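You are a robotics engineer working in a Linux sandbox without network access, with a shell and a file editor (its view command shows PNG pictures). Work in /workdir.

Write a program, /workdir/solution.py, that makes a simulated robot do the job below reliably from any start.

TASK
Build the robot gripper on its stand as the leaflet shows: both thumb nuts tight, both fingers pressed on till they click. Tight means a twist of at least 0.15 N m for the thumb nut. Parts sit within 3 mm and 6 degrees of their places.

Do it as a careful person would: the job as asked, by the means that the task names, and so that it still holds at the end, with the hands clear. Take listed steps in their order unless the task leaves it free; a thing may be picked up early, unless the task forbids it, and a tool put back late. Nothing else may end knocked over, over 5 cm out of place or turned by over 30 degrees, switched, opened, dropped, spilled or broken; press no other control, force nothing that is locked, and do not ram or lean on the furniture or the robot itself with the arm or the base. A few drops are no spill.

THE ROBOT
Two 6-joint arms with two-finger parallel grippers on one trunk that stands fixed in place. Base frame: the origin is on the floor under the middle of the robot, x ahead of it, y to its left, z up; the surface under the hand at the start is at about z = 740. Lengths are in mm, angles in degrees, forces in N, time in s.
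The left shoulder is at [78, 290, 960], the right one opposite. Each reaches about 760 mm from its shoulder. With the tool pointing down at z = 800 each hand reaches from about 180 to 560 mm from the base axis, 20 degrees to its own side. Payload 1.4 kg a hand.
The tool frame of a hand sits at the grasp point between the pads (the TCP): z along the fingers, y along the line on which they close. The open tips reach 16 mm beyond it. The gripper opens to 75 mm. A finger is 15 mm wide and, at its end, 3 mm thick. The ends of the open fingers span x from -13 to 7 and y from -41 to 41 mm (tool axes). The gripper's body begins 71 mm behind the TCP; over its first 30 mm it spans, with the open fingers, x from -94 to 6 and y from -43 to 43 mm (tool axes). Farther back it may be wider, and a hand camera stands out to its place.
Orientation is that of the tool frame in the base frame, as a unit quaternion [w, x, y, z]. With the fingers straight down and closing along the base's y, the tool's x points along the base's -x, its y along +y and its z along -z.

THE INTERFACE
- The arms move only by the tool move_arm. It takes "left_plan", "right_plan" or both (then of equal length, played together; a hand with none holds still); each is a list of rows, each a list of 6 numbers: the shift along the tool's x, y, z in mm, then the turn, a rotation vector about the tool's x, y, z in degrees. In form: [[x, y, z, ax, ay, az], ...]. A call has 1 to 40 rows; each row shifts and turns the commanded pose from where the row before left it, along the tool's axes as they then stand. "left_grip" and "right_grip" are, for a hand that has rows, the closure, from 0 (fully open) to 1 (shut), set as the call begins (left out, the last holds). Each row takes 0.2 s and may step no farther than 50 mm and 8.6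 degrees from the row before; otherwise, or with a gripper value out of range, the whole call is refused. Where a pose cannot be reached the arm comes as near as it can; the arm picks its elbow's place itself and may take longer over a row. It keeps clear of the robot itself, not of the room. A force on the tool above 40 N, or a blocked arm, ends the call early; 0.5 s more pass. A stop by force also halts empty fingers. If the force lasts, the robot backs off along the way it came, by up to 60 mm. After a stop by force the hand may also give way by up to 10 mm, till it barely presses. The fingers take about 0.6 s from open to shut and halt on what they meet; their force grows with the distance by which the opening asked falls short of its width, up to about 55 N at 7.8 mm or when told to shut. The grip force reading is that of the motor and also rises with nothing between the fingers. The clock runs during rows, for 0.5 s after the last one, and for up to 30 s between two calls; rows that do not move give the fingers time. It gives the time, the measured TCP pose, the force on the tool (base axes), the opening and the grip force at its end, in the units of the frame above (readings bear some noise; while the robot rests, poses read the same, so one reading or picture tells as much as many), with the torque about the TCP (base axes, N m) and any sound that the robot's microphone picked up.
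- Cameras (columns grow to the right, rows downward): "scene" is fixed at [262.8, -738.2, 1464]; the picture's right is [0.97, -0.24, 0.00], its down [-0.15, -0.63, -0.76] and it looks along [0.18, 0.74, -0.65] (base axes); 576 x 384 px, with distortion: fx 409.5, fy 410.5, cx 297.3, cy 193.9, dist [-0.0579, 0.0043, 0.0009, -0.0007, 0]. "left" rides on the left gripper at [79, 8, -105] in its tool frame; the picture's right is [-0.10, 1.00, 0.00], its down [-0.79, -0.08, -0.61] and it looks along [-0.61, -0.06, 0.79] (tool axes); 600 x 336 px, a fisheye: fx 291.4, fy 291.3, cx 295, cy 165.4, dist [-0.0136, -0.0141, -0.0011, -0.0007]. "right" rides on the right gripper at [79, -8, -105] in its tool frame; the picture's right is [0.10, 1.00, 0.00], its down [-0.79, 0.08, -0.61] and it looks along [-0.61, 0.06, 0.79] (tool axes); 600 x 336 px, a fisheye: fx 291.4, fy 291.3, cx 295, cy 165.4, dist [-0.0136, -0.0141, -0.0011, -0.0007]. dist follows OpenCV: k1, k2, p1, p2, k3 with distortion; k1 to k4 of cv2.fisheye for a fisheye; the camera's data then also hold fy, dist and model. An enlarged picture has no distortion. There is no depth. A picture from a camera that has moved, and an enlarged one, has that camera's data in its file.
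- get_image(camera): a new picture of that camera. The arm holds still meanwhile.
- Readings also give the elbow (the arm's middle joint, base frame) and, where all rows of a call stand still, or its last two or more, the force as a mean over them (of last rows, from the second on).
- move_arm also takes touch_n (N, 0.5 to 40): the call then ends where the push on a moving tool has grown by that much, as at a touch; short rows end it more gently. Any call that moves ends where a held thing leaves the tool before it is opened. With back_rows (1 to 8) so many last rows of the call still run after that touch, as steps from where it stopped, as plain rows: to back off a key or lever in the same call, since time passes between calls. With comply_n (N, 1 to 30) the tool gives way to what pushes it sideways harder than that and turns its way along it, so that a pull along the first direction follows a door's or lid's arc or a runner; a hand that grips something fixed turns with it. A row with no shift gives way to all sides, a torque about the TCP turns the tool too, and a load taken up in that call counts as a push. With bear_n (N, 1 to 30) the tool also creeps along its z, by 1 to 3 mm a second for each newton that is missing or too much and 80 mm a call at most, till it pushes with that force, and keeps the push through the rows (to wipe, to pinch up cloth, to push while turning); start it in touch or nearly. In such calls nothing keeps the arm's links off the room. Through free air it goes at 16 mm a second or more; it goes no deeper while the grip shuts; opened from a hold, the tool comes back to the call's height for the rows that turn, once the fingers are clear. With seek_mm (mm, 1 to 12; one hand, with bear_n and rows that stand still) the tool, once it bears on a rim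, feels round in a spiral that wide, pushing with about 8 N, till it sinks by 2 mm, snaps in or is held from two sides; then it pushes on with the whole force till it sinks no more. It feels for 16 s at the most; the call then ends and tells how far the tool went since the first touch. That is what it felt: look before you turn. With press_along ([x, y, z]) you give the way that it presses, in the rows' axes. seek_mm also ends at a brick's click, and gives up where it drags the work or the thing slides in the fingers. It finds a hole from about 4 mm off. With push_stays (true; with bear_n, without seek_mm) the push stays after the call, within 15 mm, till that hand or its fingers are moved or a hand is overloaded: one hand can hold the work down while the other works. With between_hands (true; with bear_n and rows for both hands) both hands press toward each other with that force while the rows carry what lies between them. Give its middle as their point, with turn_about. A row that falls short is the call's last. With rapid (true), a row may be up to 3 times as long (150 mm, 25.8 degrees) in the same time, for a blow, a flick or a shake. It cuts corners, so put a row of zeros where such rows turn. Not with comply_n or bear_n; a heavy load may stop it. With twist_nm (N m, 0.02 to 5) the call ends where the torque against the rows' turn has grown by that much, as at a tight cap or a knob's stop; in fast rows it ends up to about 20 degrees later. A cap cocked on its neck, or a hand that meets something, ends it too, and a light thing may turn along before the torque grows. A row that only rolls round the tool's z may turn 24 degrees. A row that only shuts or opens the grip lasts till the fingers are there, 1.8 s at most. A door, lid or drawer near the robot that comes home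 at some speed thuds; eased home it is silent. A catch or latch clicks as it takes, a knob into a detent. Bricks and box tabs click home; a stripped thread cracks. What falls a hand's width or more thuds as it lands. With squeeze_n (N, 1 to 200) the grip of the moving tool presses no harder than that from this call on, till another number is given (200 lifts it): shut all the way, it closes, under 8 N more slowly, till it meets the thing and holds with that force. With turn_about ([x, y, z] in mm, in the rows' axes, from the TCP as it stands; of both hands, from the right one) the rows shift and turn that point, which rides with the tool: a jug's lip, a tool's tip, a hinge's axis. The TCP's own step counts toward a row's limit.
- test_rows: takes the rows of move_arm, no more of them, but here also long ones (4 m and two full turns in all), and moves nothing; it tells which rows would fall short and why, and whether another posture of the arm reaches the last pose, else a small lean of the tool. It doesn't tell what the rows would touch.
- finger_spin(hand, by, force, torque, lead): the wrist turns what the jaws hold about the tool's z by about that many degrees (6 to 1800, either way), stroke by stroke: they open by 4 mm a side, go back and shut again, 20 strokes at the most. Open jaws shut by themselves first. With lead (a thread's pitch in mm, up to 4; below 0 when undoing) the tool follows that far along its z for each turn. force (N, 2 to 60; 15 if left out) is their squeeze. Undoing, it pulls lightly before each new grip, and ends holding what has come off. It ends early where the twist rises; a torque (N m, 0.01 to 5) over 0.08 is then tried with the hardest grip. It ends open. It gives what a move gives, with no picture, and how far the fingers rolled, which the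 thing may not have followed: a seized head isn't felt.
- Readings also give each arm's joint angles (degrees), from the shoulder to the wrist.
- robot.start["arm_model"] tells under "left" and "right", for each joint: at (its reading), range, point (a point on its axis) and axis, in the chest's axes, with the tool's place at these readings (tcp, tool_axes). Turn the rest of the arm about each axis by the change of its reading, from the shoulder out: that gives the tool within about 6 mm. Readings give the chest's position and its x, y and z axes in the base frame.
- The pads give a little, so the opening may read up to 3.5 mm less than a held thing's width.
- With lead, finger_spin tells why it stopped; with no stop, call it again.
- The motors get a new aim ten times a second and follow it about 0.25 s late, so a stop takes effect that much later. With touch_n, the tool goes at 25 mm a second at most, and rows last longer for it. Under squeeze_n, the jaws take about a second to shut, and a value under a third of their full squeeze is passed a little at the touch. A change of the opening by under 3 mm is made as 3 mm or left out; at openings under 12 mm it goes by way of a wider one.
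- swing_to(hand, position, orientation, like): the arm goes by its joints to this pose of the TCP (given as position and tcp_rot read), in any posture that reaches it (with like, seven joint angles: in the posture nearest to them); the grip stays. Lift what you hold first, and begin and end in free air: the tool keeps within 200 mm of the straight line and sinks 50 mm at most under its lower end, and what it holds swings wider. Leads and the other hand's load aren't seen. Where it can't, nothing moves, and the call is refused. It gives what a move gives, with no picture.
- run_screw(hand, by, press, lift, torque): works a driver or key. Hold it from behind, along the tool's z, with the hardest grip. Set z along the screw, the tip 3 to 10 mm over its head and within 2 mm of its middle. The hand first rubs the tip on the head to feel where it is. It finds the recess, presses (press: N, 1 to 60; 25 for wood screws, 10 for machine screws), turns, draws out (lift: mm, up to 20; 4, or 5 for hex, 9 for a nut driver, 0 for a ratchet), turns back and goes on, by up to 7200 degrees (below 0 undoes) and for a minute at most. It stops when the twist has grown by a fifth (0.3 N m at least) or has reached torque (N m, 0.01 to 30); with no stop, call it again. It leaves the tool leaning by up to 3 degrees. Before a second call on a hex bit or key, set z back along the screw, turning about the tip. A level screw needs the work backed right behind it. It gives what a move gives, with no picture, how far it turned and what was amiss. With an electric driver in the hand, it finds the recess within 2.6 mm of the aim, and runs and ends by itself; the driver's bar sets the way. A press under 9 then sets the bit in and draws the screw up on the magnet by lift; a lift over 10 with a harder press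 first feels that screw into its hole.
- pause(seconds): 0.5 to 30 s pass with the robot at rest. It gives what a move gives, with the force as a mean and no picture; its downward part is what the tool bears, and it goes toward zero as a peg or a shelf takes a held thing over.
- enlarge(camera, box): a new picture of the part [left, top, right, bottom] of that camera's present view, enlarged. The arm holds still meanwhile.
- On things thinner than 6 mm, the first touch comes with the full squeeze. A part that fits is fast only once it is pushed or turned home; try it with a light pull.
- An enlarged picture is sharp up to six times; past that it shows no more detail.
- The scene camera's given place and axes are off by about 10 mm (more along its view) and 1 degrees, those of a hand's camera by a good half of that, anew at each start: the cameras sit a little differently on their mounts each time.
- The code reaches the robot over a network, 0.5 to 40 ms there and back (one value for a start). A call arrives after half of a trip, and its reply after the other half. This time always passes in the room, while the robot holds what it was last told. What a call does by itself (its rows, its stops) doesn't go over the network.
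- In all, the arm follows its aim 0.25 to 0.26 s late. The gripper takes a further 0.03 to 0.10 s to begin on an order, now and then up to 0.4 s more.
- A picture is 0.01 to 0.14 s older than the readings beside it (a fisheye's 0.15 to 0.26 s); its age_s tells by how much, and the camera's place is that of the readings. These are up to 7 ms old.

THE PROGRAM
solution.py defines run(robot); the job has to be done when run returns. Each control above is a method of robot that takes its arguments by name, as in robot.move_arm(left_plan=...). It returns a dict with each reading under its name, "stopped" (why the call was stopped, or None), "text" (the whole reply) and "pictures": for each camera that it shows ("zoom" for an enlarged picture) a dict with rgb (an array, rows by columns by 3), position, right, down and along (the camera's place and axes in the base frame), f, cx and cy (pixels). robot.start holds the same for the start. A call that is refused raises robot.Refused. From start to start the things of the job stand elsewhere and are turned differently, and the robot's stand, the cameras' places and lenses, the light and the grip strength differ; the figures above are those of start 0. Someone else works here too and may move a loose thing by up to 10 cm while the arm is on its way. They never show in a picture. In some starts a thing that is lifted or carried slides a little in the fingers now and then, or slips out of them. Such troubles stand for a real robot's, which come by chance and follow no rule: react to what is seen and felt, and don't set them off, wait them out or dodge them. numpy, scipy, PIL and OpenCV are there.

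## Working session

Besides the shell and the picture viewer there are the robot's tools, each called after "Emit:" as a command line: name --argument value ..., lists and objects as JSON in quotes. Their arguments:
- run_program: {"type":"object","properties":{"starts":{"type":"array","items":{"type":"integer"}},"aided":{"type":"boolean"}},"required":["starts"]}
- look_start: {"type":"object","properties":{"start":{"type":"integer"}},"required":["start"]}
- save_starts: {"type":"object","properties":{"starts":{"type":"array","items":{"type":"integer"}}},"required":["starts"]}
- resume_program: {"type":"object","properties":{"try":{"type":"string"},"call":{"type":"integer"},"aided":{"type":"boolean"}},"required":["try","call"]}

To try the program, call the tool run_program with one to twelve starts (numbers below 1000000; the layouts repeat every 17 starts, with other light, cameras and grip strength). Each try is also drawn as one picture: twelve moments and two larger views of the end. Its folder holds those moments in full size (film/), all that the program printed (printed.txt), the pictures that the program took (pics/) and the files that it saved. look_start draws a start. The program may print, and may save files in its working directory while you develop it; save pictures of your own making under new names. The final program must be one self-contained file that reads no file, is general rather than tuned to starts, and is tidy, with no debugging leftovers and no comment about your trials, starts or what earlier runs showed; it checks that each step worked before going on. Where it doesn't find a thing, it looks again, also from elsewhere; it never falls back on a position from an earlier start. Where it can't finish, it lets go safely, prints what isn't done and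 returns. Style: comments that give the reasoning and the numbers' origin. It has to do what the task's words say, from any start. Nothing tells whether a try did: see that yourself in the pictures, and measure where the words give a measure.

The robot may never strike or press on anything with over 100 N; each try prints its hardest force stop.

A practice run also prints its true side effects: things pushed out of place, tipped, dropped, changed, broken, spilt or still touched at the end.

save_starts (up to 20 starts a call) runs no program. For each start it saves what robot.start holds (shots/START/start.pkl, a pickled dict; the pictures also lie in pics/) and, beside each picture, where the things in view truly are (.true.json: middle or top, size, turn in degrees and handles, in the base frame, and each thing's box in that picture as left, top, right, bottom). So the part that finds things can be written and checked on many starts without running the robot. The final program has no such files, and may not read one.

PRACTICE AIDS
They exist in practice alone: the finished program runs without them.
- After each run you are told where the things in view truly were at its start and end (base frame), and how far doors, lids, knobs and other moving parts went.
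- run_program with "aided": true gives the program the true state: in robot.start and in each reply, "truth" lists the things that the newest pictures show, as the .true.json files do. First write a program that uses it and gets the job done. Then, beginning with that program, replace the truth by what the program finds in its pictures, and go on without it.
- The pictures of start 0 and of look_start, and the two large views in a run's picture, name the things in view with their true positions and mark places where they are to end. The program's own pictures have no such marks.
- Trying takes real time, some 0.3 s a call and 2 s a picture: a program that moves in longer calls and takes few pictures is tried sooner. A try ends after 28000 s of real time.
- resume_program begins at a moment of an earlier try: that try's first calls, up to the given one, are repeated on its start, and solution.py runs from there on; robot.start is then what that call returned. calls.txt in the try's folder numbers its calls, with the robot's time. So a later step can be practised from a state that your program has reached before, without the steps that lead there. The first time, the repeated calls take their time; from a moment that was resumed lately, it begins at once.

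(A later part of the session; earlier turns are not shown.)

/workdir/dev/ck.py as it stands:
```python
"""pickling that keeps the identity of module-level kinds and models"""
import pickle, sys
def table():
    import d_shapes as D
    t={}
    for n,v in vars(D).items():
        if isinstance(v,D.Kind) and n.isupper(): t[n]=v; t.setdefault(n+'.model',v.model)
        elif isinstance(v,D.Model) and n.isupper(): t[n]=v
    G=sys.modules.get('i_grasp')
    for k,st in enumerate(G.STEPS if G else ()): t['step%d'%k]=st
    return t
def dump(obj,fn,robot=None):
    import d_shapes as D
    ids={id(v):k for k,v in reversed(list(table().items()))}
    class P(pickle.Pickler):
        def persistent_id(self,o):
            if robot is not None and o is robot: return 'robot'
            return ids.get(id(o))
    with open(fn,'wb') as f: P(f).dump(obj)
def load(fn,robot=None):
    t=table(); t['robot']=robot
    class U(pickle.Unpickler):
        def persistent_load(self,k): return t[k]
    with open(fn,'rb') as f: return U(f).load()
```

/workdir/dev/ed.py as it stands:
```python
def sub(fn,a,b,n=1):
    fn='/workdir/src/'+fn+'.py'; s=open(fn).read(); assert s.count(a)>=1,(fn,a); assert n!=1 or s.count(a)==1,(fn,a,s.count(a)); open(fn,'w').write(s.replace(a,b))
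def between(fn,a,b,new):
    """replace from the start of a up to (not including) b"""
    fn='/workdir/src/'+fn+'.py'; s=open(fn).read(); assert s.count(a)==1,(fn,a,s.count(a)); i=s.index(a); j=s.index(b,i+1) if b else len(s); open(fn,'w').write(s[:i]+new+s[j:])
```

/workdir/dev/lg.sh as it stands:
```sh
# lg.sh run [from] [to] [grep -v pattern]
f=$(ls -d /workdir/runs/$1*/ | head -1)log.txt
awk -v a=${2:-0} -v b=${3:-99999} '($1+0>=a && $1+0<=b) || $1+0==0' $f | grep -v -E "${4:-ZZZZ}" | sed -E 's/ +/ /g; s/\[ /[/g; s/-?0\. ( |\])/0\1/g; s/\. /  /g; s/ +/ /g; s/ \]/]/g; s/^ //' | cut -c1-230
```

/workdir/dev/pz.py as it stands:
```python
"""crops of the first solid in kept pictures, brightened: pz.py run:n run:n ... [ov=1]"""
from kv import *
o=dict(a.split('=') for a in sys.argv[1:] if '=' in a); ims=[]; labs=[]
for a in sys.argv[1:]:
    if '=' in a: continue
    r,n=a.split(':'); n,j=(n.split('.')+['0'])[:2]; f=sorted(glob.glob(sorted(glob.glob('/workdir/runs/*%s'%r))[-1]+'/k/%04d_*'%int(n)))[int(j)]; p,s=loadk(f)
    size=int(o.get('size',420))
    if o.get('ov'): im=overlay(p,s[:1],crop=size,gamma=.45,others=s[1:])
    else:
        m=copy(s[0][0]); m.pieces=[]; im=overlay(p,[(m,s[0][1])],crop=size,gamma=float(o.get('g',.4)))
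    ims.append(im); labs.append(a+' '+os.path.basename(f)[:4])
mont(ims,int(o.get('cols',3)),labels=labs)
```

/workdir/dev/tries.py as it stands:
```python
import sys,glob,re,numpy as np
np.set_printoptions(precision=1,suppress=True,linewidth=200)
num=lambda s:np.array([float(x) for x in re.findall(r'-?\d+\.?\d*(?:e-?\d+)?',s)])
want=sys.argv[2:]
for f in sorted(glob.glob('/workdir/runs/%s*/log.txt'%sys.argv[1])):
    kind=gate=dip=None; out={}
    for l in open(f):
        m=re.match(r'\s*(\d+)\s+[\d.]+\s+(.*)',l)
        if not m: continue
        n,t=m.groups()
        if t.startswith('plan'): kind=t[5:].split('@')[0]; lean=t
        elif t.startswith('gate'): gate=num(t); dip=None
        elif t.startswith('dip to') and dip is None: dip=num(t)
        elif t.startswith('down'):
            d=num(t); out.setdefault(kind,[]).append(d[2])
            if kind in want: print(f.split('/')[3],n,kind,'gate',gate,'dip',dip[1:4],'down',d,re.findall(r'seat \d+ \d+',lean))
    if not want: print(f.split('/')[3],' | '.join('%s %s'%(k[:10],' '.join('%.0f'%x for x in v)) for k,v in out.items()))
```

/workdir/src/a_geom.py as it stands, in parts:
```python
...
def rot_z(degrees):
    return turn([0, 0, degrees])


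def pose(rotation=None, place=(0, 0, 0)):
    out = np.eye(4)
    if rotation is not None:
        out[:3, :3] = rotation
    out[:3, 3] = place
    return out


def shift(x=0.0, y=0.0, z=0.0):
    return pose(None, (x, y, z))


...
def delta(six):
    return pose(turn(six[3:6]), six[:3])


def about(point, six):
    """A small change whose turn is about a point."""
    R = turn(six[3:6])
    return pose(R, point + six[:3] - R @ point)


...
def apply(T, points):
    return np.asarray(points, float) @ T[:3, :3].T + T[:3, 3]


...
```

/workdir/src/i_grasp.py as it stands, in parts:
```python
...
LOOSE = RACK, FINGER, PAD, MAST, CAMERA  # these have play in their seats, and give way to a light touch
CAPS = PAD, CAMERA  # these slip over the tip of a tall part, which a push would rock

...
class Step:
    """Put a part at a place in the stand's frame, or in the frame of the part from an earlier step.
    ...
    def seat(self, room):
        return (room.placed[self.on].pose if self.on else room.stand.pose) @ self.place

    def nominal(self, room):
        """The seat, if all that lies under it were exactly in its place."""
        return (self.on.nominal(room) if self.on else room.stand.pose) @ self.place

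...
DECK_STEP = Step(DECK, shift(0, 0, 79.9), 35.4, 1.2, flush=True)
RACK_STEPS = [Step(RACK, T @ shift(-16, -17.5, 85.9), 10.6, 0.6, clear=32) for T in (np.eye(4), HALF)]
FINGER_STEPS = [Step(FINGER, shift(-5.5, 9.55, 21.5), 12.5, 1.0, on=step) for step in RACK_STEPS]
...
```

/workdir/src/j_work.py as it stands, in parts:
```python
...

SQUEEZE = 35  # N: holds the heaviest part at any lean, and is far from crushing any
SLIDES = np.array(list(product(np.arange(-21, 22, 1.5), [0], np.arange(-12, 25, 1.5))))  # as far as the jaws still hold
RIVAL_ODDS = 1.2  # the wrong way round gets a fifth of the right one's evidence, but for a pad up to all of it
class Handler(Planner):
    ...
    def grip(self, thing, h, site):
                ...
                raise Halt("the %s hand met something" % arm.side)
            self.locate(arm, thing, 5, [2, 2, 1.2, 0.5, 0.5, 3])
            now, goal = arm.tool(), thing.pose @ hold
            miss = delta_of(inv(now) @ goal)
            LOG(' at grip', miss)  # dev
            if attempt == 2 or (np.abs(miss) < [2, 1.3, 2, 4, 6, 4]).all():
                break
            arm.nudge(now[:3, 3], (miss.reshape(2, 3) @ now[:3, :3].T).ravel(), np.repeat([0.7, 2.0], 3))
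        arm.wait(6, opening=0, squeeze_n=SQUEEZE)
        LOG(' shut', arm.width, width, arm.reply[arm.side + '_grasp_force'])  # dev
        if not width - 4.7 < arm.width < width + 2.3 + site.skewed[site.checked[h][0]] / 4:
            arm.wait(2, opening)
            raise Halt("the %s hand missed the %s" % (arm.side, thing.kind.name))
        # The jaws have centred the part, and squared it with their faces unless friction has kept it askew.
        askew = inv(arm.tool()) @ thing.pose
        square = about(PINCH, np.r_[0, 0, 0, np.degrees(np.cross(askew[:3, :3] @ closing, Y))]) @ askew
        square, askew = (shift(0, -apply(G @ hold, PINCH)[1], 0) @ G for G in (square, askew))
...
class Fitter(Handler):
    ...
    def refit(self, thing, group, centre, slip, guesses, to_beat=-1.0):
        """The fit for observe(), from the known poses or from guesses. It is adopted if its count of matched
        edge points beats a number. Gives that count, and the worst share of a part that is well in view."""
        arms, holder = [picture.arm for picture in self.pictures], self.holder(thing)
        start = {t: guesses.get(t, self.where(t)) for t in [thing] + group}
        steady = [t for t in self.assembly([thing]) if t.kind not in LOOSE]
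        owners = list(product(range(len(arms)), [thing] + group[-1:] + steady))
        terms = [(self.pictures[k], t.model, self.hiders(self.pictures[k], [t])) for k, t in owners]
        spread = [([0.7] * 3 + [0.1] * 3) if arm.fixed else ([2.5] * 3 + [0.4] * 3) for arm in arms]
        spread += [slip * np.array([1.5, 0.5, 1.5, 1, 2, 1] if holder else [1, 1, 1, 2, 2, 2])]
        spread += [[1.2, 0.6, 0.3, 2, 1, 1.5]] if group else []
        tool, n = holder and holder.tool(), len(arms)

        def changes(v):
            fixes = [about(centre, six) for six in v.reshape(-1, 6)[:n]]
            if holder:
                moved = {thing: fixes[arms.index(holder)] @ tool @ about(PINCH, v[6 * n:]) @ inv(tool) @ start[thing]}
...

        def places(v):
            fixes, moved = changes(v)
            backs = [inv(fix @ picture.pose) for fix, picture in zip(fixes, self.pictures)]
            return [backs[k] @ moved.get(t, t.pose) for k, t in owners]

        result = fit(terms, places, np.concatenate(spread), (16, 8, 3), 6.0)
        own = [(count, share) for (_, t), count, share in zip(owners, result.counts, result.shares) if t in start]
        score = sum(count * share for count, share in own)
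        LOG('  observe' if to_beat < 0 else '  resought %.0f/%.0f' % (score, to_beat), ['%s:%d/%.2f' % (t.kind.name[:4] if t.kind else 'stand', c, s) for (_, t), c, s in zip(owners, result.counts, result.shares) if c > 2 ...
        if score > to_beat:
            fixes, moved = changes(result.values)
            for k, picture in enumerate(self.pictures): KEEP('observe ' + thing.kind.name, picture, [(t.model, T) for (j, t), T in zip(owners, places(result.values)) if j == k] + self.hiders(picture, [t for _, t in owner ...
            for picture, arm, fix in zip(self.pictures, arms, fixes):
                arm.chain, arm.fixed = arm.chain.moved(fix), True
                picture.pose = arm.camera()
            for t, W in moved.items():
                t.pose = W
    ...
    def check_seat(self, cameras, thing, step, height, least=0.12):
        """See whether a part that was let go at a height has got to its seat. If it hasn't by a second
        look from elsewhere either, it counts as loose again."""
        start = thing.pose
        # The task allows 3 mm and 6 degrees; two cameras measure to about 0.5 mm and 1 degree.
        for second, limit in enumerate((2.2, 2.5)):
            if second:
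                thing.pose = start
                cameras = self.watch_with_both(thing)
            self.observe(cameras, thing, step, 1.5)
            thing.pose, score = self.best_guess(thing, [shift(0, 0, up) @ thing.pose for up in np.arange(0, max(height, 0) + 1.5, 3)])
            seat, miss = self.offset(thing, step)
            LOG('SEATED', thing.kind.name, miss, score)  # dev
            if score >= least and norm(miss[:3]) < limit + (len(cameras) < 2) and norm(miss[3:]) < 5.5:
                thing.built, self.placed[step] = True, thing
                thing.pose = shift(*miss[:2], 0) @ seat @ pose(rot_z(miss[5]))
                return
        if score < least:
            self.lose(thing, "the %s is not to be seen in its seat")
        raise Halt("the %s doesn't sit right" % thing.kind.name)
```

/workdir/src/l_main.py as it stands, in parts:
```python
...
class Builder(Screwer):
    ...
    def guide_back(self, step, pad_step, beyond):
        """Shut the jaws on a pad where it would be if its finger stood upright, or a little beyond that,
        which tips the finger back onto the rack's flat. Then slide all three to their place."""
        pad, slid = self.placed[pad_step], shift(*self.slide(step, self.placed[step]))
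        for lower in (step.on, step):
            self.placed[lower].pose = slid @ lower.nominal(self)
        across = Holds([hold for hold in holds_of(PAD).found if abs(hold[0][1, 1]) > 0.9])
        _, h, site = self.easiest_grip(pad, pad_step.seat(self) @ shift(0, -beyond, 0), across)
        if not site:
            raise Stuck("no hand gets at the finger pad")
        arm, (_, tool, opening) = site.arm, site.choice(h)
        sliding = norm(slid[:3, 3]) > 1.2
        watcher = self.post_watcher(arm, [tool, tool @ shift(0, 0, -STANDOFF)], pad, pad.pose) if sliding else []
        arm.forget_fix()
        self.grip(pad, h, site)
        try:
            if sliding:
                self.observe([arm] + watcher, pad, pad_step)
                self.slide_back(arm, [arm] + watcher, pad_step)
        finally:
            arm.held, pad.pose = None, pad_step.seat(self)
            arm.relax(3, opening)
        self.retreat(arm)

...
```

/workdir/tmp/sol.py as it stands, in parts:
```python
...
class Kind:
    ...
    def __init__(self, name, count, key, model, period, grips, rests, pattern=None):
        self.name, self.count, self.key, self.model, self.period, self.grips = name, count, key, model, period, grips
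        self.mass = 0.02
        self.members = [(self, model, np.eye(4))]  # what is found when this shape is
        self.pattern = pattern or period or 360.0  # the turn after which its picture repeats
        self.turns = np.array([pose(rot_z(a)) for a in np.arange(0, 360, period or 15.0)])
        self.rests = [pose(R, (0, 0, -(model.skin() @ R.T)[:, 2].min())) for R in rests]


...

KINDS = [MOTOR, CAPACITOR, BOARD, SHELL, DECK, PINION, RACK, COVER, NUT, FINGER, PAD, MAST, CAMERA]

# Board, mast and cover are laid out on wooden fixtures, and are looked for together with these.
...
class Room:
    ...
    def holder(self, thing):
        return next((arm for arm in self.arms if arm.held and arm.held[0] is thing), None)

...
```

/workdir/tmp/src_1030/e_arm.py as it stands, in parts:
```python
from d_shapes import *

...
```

```bash
cd /workdir; python dev/tries.py 04 "finger pad" | sed -E 's/ +/ /g; s/finger pad //; s/_start/:/' | grep -v 113 | cut -c1-190
```

```text
040:25 828 gate [-0.3 -0.8 0. 1.9 -0.2 -1. ] dip [ 1.1 0.9 14. ] down [-0.1 1. 4.5 -0.3 -0.3 0.2] ['seat 23 43']
040:25 860 gate [-0.1 0. 0. -0.4 0.6 0.9] dip [-1.9 0.1 21.2] down [-0.5 0.4 21.5 -0.2 1.3 -0.2] ['seat 23 16']
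040:25 871 gate [-0.5 0.7 0.6 1.3 -0.6 -1. ] dip [-0.8 0.2 11.5] down [-0.4 0.8 2.3 -0.1 0.5 -0.1] ['seat 23 16']
041:25 819 gate [-0.8 0.6 0.1 1.6 0.1 -1.6] dip [ 1.8 1.2 22.2] down [ 1. 1.8 22.5 0.7 -0.4 -0.2] ['seat 23 41']
041:25 825 gate [-0.3 0.1 0.1 0.8 -0.7 0. ] dip [ 1.3 0.9 21.6] down [ 0.9 1.4 22.4 -0.3 -0.9 0.1] ['seat 23 41']
041:25 834 gate [-0.8 0.8 0.1 -0.6 -0.4 -0.6] dip [ 0.7 2.8 22.9] down [ 1.2 0.4 22.2 2.4 0.3 0.1] ['seat 23 41']
041:25 848 gate [ 0.7 0.3 1.2 0.7 -0.3 -0.1] dip [ 2.8 1. 22.4] down [ 2.6 -0. 21.9 1.5 -0.5 0.2] ['seat 23 41']
041:25 858 gate [ 0.1 0.8 0.1 -0.1 0.1 -0.6] dip [ 2.7 1.5 22.4] down [ 2.1 0.7 22.1 2.3 -0. -0.1] ['seat 23 41']
041:25 870 gate [ 0.7 0.5 0.1 0.3 0.1 -0.7] dip [ 2.6 1.4 21.9] down [ 2.6 0.1 21.9 1.5 -0.8 0.2] ['seat 23 41']
041:25 910 gate [-0.4 0.2 0.4 -0.5 -0.1 -0.7] dip [-0.4 0.1 13.5] down [ 0.3 -0. 1.1 0.6 -0.3 0.1] ['seat 16 13']
042:103 744 gate [ 0.6 0.1 0. -0.9 -0.9 0.5] dip [ 1.6 0.2 20.7] down [ 0.9 -0.1 20.6 2.2 -1.1 -0.1] ['seat 23 59']
042:103 757 gate [ 0.1 0.3 0.3 0.3 -0.4 -0.5] dip [ 4.3 0.6 20.2] down [ 1. 0.2 21.2 0.9 -4.8 -0. ] ['seat 23 59']
042:103 770 gate [ 0.4 0.3 0. -0.3 -0.1 0.3] dip [ 0.7 0.4 17.2] down [ 1.2 -0.2 18.3 1.2 0.1 0.1] ['seat 23 59']
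042:103 803 gate [-0.2 0.2 0. 0.3 -0.8 -1.4] dip [-0.7 -0.3 11.6] down [-0.3 -0.2 1.7 -0.1 0.7 -1.2] ['seat 16 59']
042:106 966 gate [ 0.7 -0.1 1.5 -0.2 0.3 -0.7] dip [ 1.1 -0.7 21. ] down [ 0.8 -0.1 20.8 -0.9 -1. 0.3] ['seat 23 29']
042:106 976 gate [-0.6 -0.9 0.9 -0.4 0.2 1.1] dip [ 2.8 -1.6 21.6] down [ 0.7 -1.1 21.3 -0.9 -2.1 -0.1] ['seat 23 29']
042:106 1025 gate [-0.5 -0.9 -0.7 0.2 -0.1 0.4] dip [ 3.5 -0.1 19.3] down [ 1.4 -0.6 20.4 -1.1 -2.3 0.9] ['seat 23 60']
042:106 1041 gate [-0.1 0.3 0.1 -0.2 -0.3 2.7] dip [ 1.1 -0.5 14.4] down [ 1.5 -0.8 9.8 -0.7 -0.7 0.6] ['seat 23 60']
042:110 787 gate [-0.8 0.3 0. 0.7 -0.7 0.8] dip [ 1.7 -0.7 15.8] down [ 1.2 0.3 11.6 0.1 -5.6 -0.6] ['seat 23 18']
042:110 831 gate [-0.6 0.4 0.2 0.2 0.1 -1.4] dip [-0.4 -0.6 14. ] down [ 0.1 -0.3 6.8 -0.3 1.6 -0.6] ['seat 16 9']
044:115 1329 gate [ 0.2 0.5 0. 0.2 3.2 -0.3] dip [ 1.5 -0.9 21.6] down [ 0.2 -0.7 21.9 0.4 2.1 0.7] ['seat 16 26']
044:115 1358 gate [-0.1 0.6 1.1 0. 3.2 -0.5] dip [-0.7 -1.5 22.4] down [-1.1 -1.4 22.9 0.1 3.7 0.5] ['seat 16 26']
044:115 1378 gate [0.2 0.4 0.3 0.8 0. 0.2] dip [ 1.8 0.5 21. ] down [ 0.7 0.6 21.3 0.9 -0.2 -0.3] ['seat 16 26']
044:115 1400 gate [ 0.4 0.5 -0. 0.2 0.8 -1.2] dip [ 0.8 -0.3 17.6] down [ 0.4 -0.4 0.5 -0.3 -0.2 -0.9] ['seat 16 26']
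044:115 1450 gate [-0. 0.1 0. -0.1 -0.2 -0.2] dip [ 0.6 0.9 20.7] down [-0. -0. 21.2 0.1 0.1 -0.5] ['seat 16 50']
044:115 1461 gate [ 0.3 0.1 0. -0.1 -0.1 0.2] dip [ 0.8 0.8 20.8] down [ 0.4 -0. 21.4 0.2 0.2 0.4] ['seat 16 50']
044:115 1470 gate [0.1 0.1 0. 0.2 0.3 0.1] dip [ 0.8 0.7 20.9] down [ 0.1 -0. 21.3 0.5 0.5 0.3] ['seat 16 50']
044:115 1485 gate [-0.5 -0.3 0.8 0.4 0.5 0.3] dip [-0.7 -0.4 21.3] down [ 0.5 -0.3 21.6 1.1 1.5 0.6] ['seat 16 50']
044:115 1491 gate [-0.1 -0.3 0. 0.9 1.1 0.8] dip [-0.6 0.1 20.1] down [ 0.3 -0.3 21.8 1. 2.2 0.8] ['seat 16 50']
044:115 1511 gate [-0.2 -0.3 0. 0.5 1.6 2.5] dip [-0.7 -0.2 22.3] down [-0.7 -0.4 22.5 0.8 1.6 2.5] ['seat 16 50']
044:115 1524 gate [ 0.2 -0.1 -0. 1.1 1.7 2.3] dip [-0.5 -0.1 20.5] down [ 0.9 0.1 21.2 1.4 3.1 2.4] ['seat 16 50']
044:115 1565 gate [ 1.1 -1.8 0.8 -1.7 0.1 -0.1] dip [ 0.2 -5.2 18. ] down [ 7.5 -0.1 -70.7 0.9 -2.3 -0. ] ['seat 16 51']
```

```bash
cd /workdir; python dev/kv.py 044_start115 1447 1450 1458 1461 cols=4 size=400; sh dev/lg.sh 044_start115 1442 1461 | cut -c1-200
```

```text
8
1442 1837.1 in hand 0.69 [0.04 0.04 -0.01 -0.15 0.13 -0.33] 14.60
1443 1837.1 observe [fing:62/0.71 fing:286/0.85 thum:89/0.82 cove:115/0.71] [-0.1 -0 0.2 -0.1 0.1 -0 0.4 0.3 0.1 0.3 -0.1 0.2]
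1443 1837.1 gate [-0.4 4.36 4.62 0.73 0.57 0.1]
1445 1839.3 gate [-1.25 -0.71 0 -0.03 0.13 0.01]
1447 1839.3 observe [fing:66/0.69 fing:288/0.84 thum:68/0.80 cove:73/0.81 fing:52/0.68 fing:291/0.85 thum:30/0.91 cove:86/0.70 deck:34/0.56] [-0.2 -0.1 0.3 0.3 -0.3 0.1 -0.1 0.1 -0.1 0.1 0.1 0]
1447 1839.3 gate [-0.02 0.08 0 -0.1 -0.23 -0.22]
1448 1841.0 dip to 16.90 [0.59 0.91 20.7 0.26 0.16 -0.1] [-4.3 5.3 2]
1450 1841.0 observe [fing:70/0.71 fing:230/0.89 thum:68/0.78 cove:51/0.78 fing:53/0.74 fing:238/0.84 thum:48/0.88 cove:140/0.77 deck:74/0.63] [-0 0 -0.1 0.2 -0.1 0.1 0.2 -0 -0 0 -0.1 0.3]
1450 1841.0 down [-0.01 -0.01 21.24 0.11 0.07 -0.52]
1451 1842.7 gate [-1.5 0.3 0.14 0.14 0.11 -0.64]
1453 1842.7 observe [fing:67/0.72 fing:299/0.83 thum:70/0.84 cove:102/0.80 fing:53/0.64 fing:294/0.83 thum:30/0.93 cove:125/0.76 deck:67/0.59] [-0.1 -0.1 0.3 -0.1 0.2 0.1 -0.2 0 0 0 0.1 -0.2]
1453 1842.7 gate [-0.98 1.08 0 0.41 0.32 -0.46]
1454 1844.1 nudge [0 0.08 0 -0.37 0 0.2] [0.08 0.37 -0.04 0.09 -0 0.53]
1454 1844.1 gate [-1.64 0.16 -1.03 0.3 0.63 -0.19]
1455 1845.2 nudge [0 0 0 -0.41 0.34 0] [-0.04 -0.01 -0.03 -0.35 0.51 -0.01]
1455 1845.2 gate [0.36 0.86 0 0.32 0.07 0.16]
1456 1846.4 nudge [0 0 0 0 -0.24 0.22] [-0.06 0.03 -0.05 0.03 -0.29 0.22]
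1456 1846.4 gate [0.34 0.27 0 -0 0.23 0.18]
1456 1846.4 gate [0.34 0.27 0 -0 0.23 0.18]
1458 1846.4 observe [fing:67/0.71 fing:273/0.83 thum:68/0.78 cove:61/0.87 fing:51/0.78 fing:290/0.85 thum:37/0.89 cove:130/0.76 deck:58/0.67] [0.1 0.1 -0.2 -0.1 -0.3 -0.3 0 -0 0 -0 0 0.2]
1458 1846.4 gate [0.35 0.06 0 -0.1 -0.09 0.19]
1459 1848.0 dip to 16.90 [0.83 0.8 20.77 0.23 0.25 0.29] [-4.1 4.3 1.5]
1461 1848.0 observe [fing:73/0.71 fing:228/0.84 thum:67/0.80 cove:60/0.82 fing:52/0.73 fing:240/0.83 thum:51/0.87 cove:138/0.77 deck:75/0.60] [-0.1 0 0.1 -0.2 -0 -0.1 0.1 -0 -0.1 -0.1 -0.1 0.1]
1461 1848.0 down [0.42 -0.04 21.35 0.22 0.25 0.41]
File "/workdir/dev/devrun.py", line 33, in run
c.bring(step.kind,step)
~~~~~~~^^^^^^^^^^^^^^^^
File "/workdir/src/l_main.py", line 93, in bring
if self.leg(thing, step):
~~~~~~~~^^^^^^^^^^^^^
File "/workdir/src/l_main.py", line 54, in leg
h, site = self.plan(thing, step)
~~~~~~~~~^^^^^^^^^^^^^
File "/workdir/src/i_grasp.py", line 199, in plan
raise Stuck("no grip brings the %s to its place" % thing.kind.name)
i_grasp.Stuck: no grip brings the finger pad to its place
```

```bash
cd /workdir; python dev/kv.py 044_start115 1447 1450 cols=2 size=700
```

```text
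4
```

View /workdir/tmp/m.png

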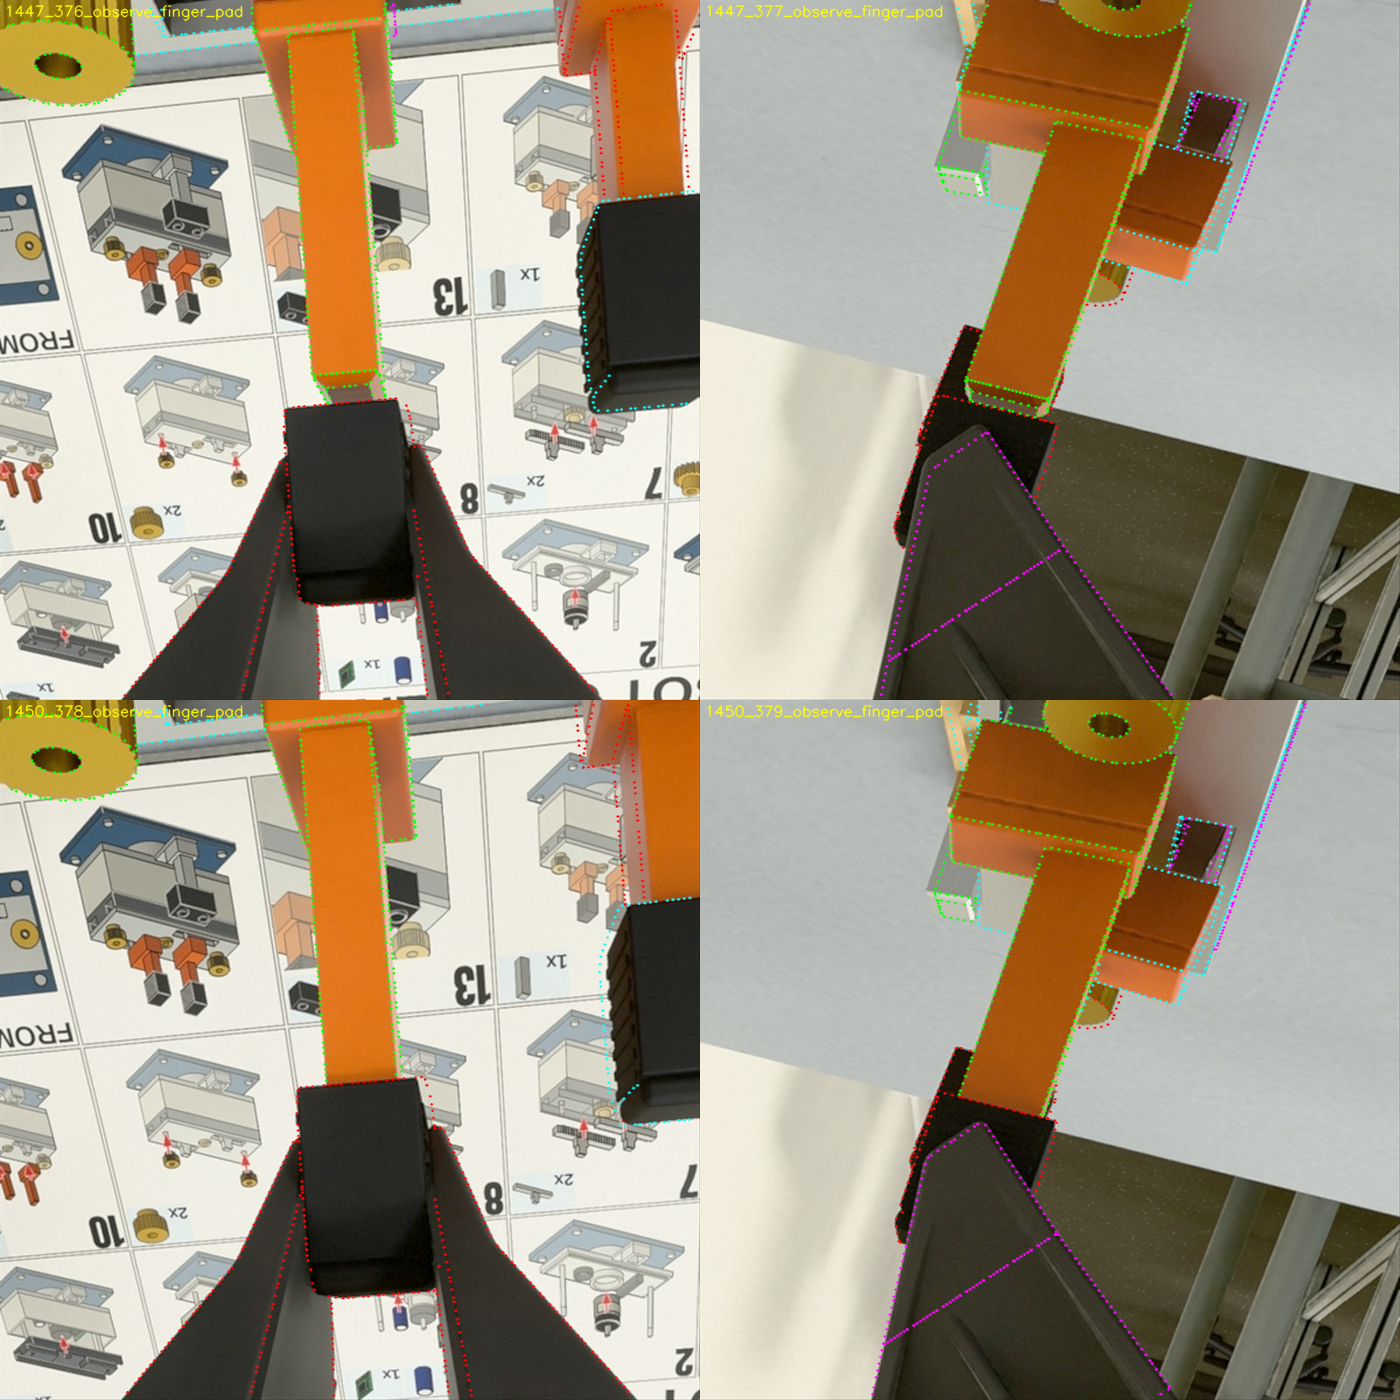

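```bash
cd /workdir/dev; python - <<'E'
from ed import *
sub('d_shapes','''        self.mass = 0.02
''','''        self.mass = 0.02
        self.squeeze = 35  # N: holds the heaviest part at any lean, and is far from crushing any
''')
sub('d_shapes','''
KINDS = [''','''# A pad is hollow rubber: 35 N narrow it by 0.8 mm, which is most of its play on the finger.
PAD.squeeze = 9

KINDS = [''')
sub('j_work','''SQUEEZE = 35  # N: holds the heaviest part at any lean, and is far from crushing any
''','')
sub('j_work','squeeze_n=SQUEEZE','squeeze_n=thing.kind.squeeze')
sub('j_work','''                thing.pose = shift(*miss[:2], 0) @ seat @ pose(rot_z(miss[5]))
''','''                # Whichever of its equal turns it has, the next part goes on as the leaflet shows.
                thing.pose = shift(*miss[:2], 0) @ (step.seat(self) if thing.kind.period else seat) @ pose(rot_z(miss[5]))
''')
sub('i_grasp','''CAPS = PAD, CAMERA''','''STACKED = MOTOR, SHELL, DECK, COVER  # these lie flat, but the later steps push them about by some 0.6 mm
CAPS = PAD, CAMERA''')
sub('i_grasp','''Step(RACK, T @ shift(-16, -17.5, 85.9), 10.6, 0.6, clear=32) for''','''Step(RACK, T @ shift(-16, -17.5, 6), 10.6, 0.6, clear=32, on=DECK_STEP) for''')
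between('j_work','''        spread = [([0.7] * 3''','''        def places(v):''','''        stack = {t: s.nominal(self) for s, t in self.placed.items() if t.kind in STACKED}
        # What may be off, and by about how much: each arm, the part, the loose parts under it, each stacked part.
        spread = [([0.7] * 3 + [0.1] * 3) if arm.fixed else ([2.5] * 3 + [0.4] * 3) for arm in arms]
        spread += [slip * np.array([1.5, 0.5, 1.5, 1, 2, 1] if holder else [1, 1, 1, 2, 2, 2]), [1.2, 0.6, 0.3, 2, 1, 1.5]]
        spread += [[0.4, 0.4, 0.3]] * len(stack)
        tool, n = holder and holder.tool(), len(arms)

        def changes(v):
            *fixes, own, lower = v[:6 * n + 12].reshape(-1, 6)
            fixes = [about(centre, six) for six in fixes]
            moved = {t: W @ pose(rot_z(a), (x, y, 0)) for (t, W), (x, y, a) in zip(stack.items(), v[6 * n + 12:].reshape(-1, 3))}
            moved.update({t: start[group[0]] @ delta(lower) @ inv(start[group[0]]) @ start[t] for t in group})
            if holder:
                moved[thing] = fixes[arms.index(holder)] @ tool @ about(PINCH, own) @ inv(tool) @ start[thing]
            else:
                moved[thing] = about(apply(start[thing], thing.model.middle), own) @ start[thing]
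            return fixes, moved

''')
sub('j_work',"result.values[6 * n:].round(1))  # dev","result.values[6 * n:6 * n + 6 + 6 * bool(group)].round(1), result.values[-3:].round(1))  # dev")
E
cd ..; python dev/pz.py 113:945 113:948 113:950 113:953 103:722 103:724 106:1073 106:1077 cols=4 size=380 g=.35; sh dev/lg.sh 044_start113 925 955 'nudge|gate' | cut -c1-160 | head -30
```

```text
927 1277.7 dip to 7.00 [-0.24 -0.54 4.3 1.04 0.98 -0.53] [-3.5 3 -0.4]
928 1278.6 TEXT [heard: snap]
928 1278.6 sink to 1.50 [0.87 1.13 0.68 0.26 0.05 -0.18] [9.1 -7.2 2.2]
929 1279.5 sink to -2.00 [0.33 0.3 0.06 -0.12 -0.1 0.04] [10.1 -6.6 1.9]
931 1279.5 observe [fing:224/0.58 rack:30/0.76 cove:116/0.53 fing:157/0.58 thum:81/0.72 deck:136/0.84 cove:358/0.75 thum:106/0.62] [-0.1 -0 0.2 0.1 0.1 0.1 0.6 
931 1279.5 down [0.17 -0.24 -0.51 0.09 -0.69 -0.67]
931 1279.5 rack off by [0 0.82 0]
936 1283.6 observe [fing:257/0.72 rack:29/0.73 stand:31/0.59 cove:151/0.52 thum:28/0.80 fing:286/0.82 thum:81/0.74 deck:152/0.83 cove:366/0.79 thum:105/0.59] [-
936 1283.6 guesses [0.77]
936 1283.6 SEATED finger [0.41 0.22 -0.37 0.19 -0.93 -0.52] 0.77
936 1283.6 checkpoint 13 cpu 162.55
936 1283.6 plan finger pad@[543, -102, 752]/0.92 11.59 [[r [543 -102.] 16 10 2.32] [r [300 -340.] 16 10 0.15] [r [300 -340.] 16 20 0.20] [r seat 16 21 1.92]]
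940 1294.2 locate 0 [0] 0.00 [1.74 -9.81 1.05 -0.04 -0 -0.73]
940 1294.2 HALT the finger pad is not where it was
942 1297.5 review []
942 1297.5 blob black [515 -50.] []
942 1297.5 blob black [531 -162.] [[finger pad 0.89]]
942 1297.5 blob black [593 -78.] []
942 1297.5 blob black [492 32.] []
942 1297.5 blob grey [515 -36.] []
942 1297.5 blob grey [540 -153.] []
942 1297.5 plan finger pad@[529, -162, 751]/0.76 18.65 [[r [532 -175.] 16 10 0.44] [r [300 -327.] 16 10 1.44] [r [300 -327.] 16 40 3.41] [r seat 16 51 5.48]]
945 1302.0 locate 1 [61 82] 0.60 [-0.35 -0.18 0.91 0.16 0.78 -0.58]
945 1302.0 HALT the finger pad lies the other way round
945 1302.0 plan finger pad@[529, -163, 751]/0.76 15.74 [[r [525 -151.] 16 20 1.38] [r seat 16 71 14.35]]
948 1304.8 locate 0 [93 56] 0.71 [-0.66 1.96 0.88 0.6 -0.02 -0.22]
950 1306.9 locate 0 [64] 0.51 [0.25 0.16 -0.74 0.38 0.2 0.21]
950 1306.9 at grip [0.78 -0.76 -0.22 0.41 -0.1 -0.15]
951 1309.7 shut 14.40 16.00 30.80
953 1311.5 in hand 0.58 [1.59 0.19 -1.67 -0.11 -8.01 0.55] 14.40
```

```bash
cd /workdir; python dev/pz.py 113:945 113:948 113:950 113:953 103:722 103:724 106:1073 106:1077 cols=4 size=380 g=.35; cp tmp/m.png tmp/m1.png;  python dev/pz.py 113:945 113:948 113:950 113:953 103:722 103:724 106:1073 106:1077 cols=4 size=380 ov=1; python -c "
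import cv2,numpy as np
cv2.imwrite('tmp/m.png',np.vstack([cv2.imread('tmp/m1.png'),cv2.imread('tmp/m.png')]))"
```

```text
(no output)
```

View /workdir/tmp/m.png

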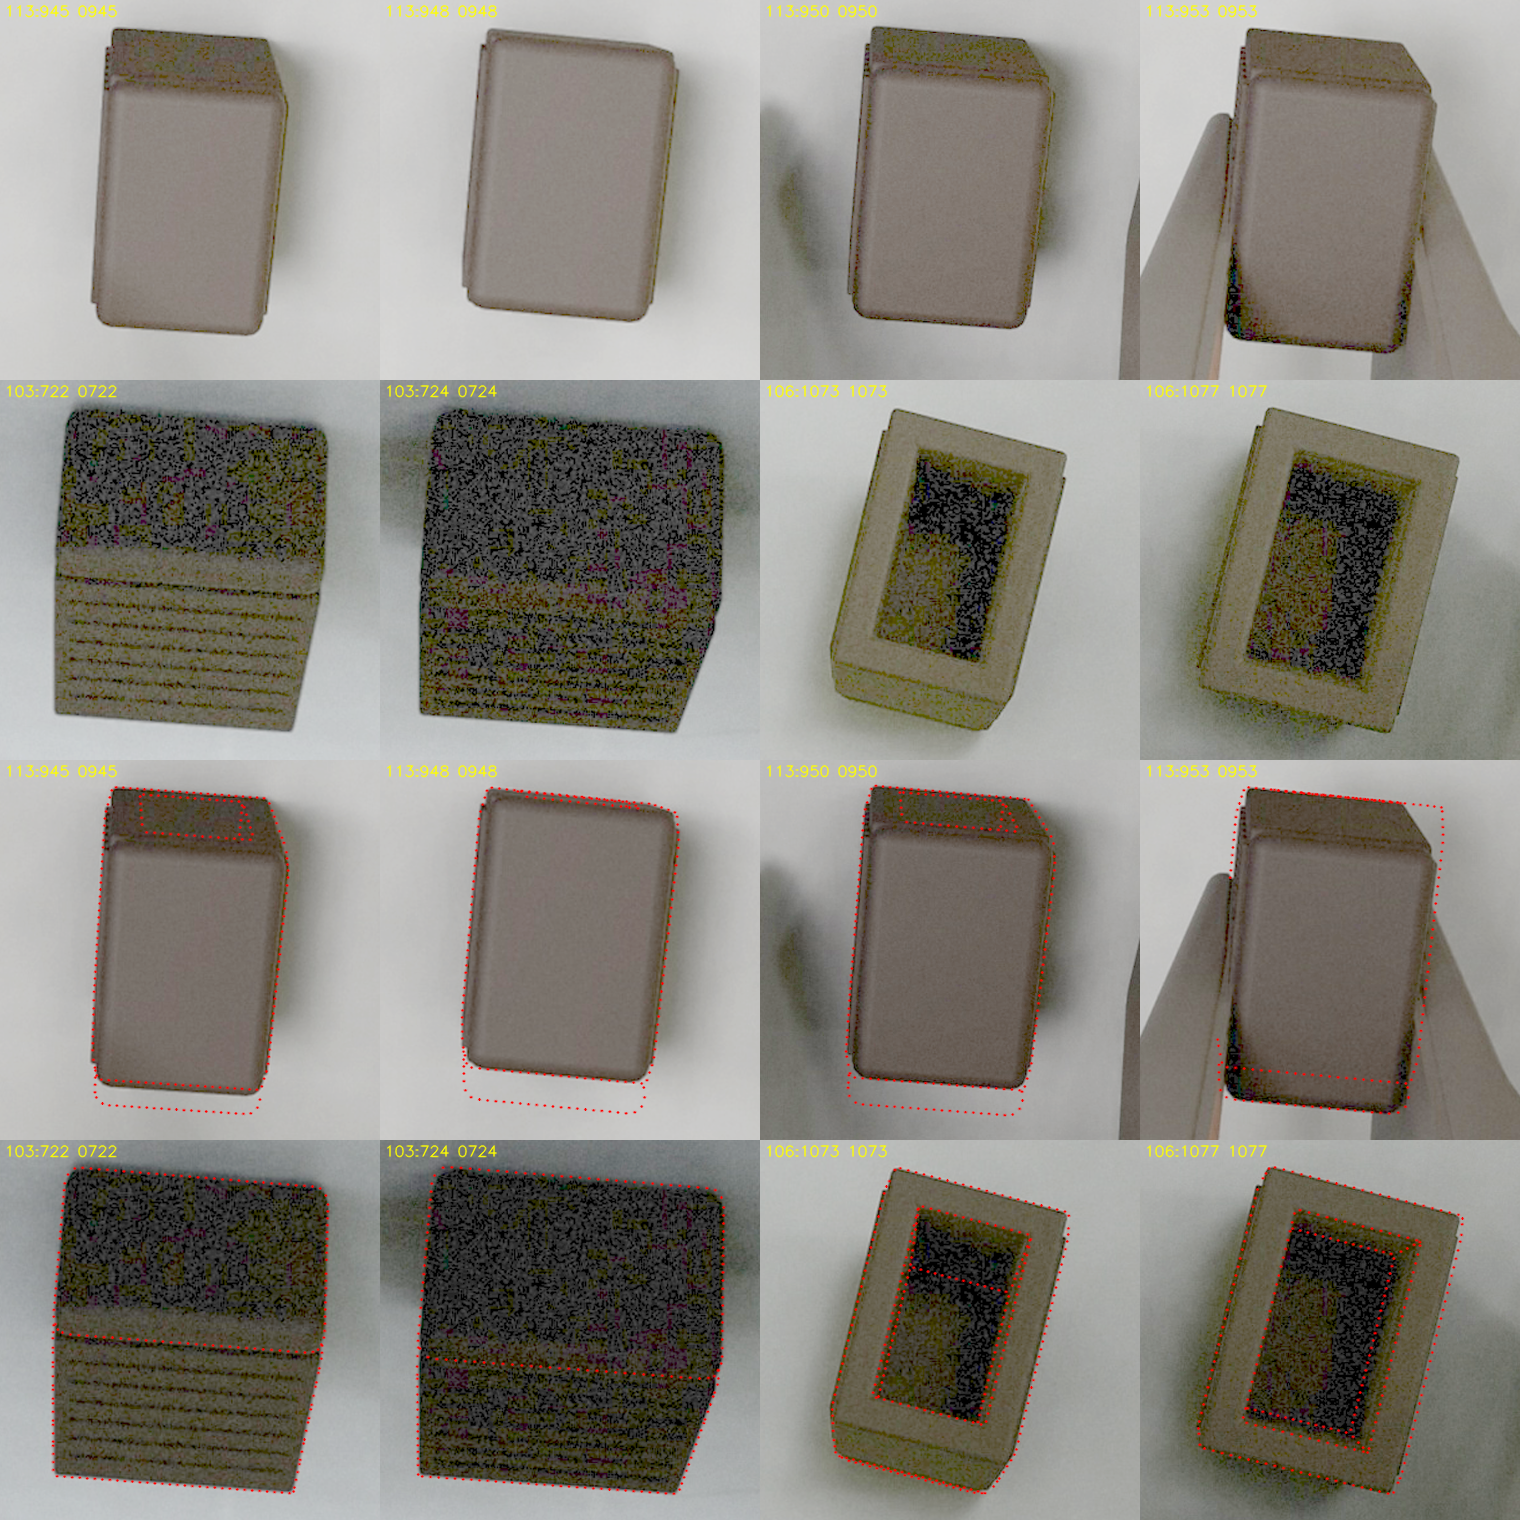

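```bash
cd /workdir; ls; wc -l src/*.py; cat dev/cfg.json; ls runs | tail -30
```

```text
dev
pics
runs
shots
solution.py
src
start0
tmp
   294 src/a_geom.py
   240 src/b_fit.py
   107 src/c_chain.py
   182 src/d_shapes.py
    18 src/devlog.py
   281 src/e_arm.py
   234 src/f_space.py
   182 src/g_look.py
   304 src/h_find.py
   321 src/i_grasp.py
   546 src/j_work.py
    91 src/k_screw.py
   220 src/l_main.py
  3020 total
{"resume":null,"until":17}
022_start25
023_start25
024_start25
025_start25
026_start25
027_start25
028_start25
029_start25
030_start25
031_start25
032_start25
033_start25
034_start25
035_start25
036_start25
037_start25
038_start25
039_start25
040_start25
041_start25
042_start103
042_start106
042_start107
042_start110
043_start110
044_start102
044_start109
044_start113
044_start115
044_start117
```

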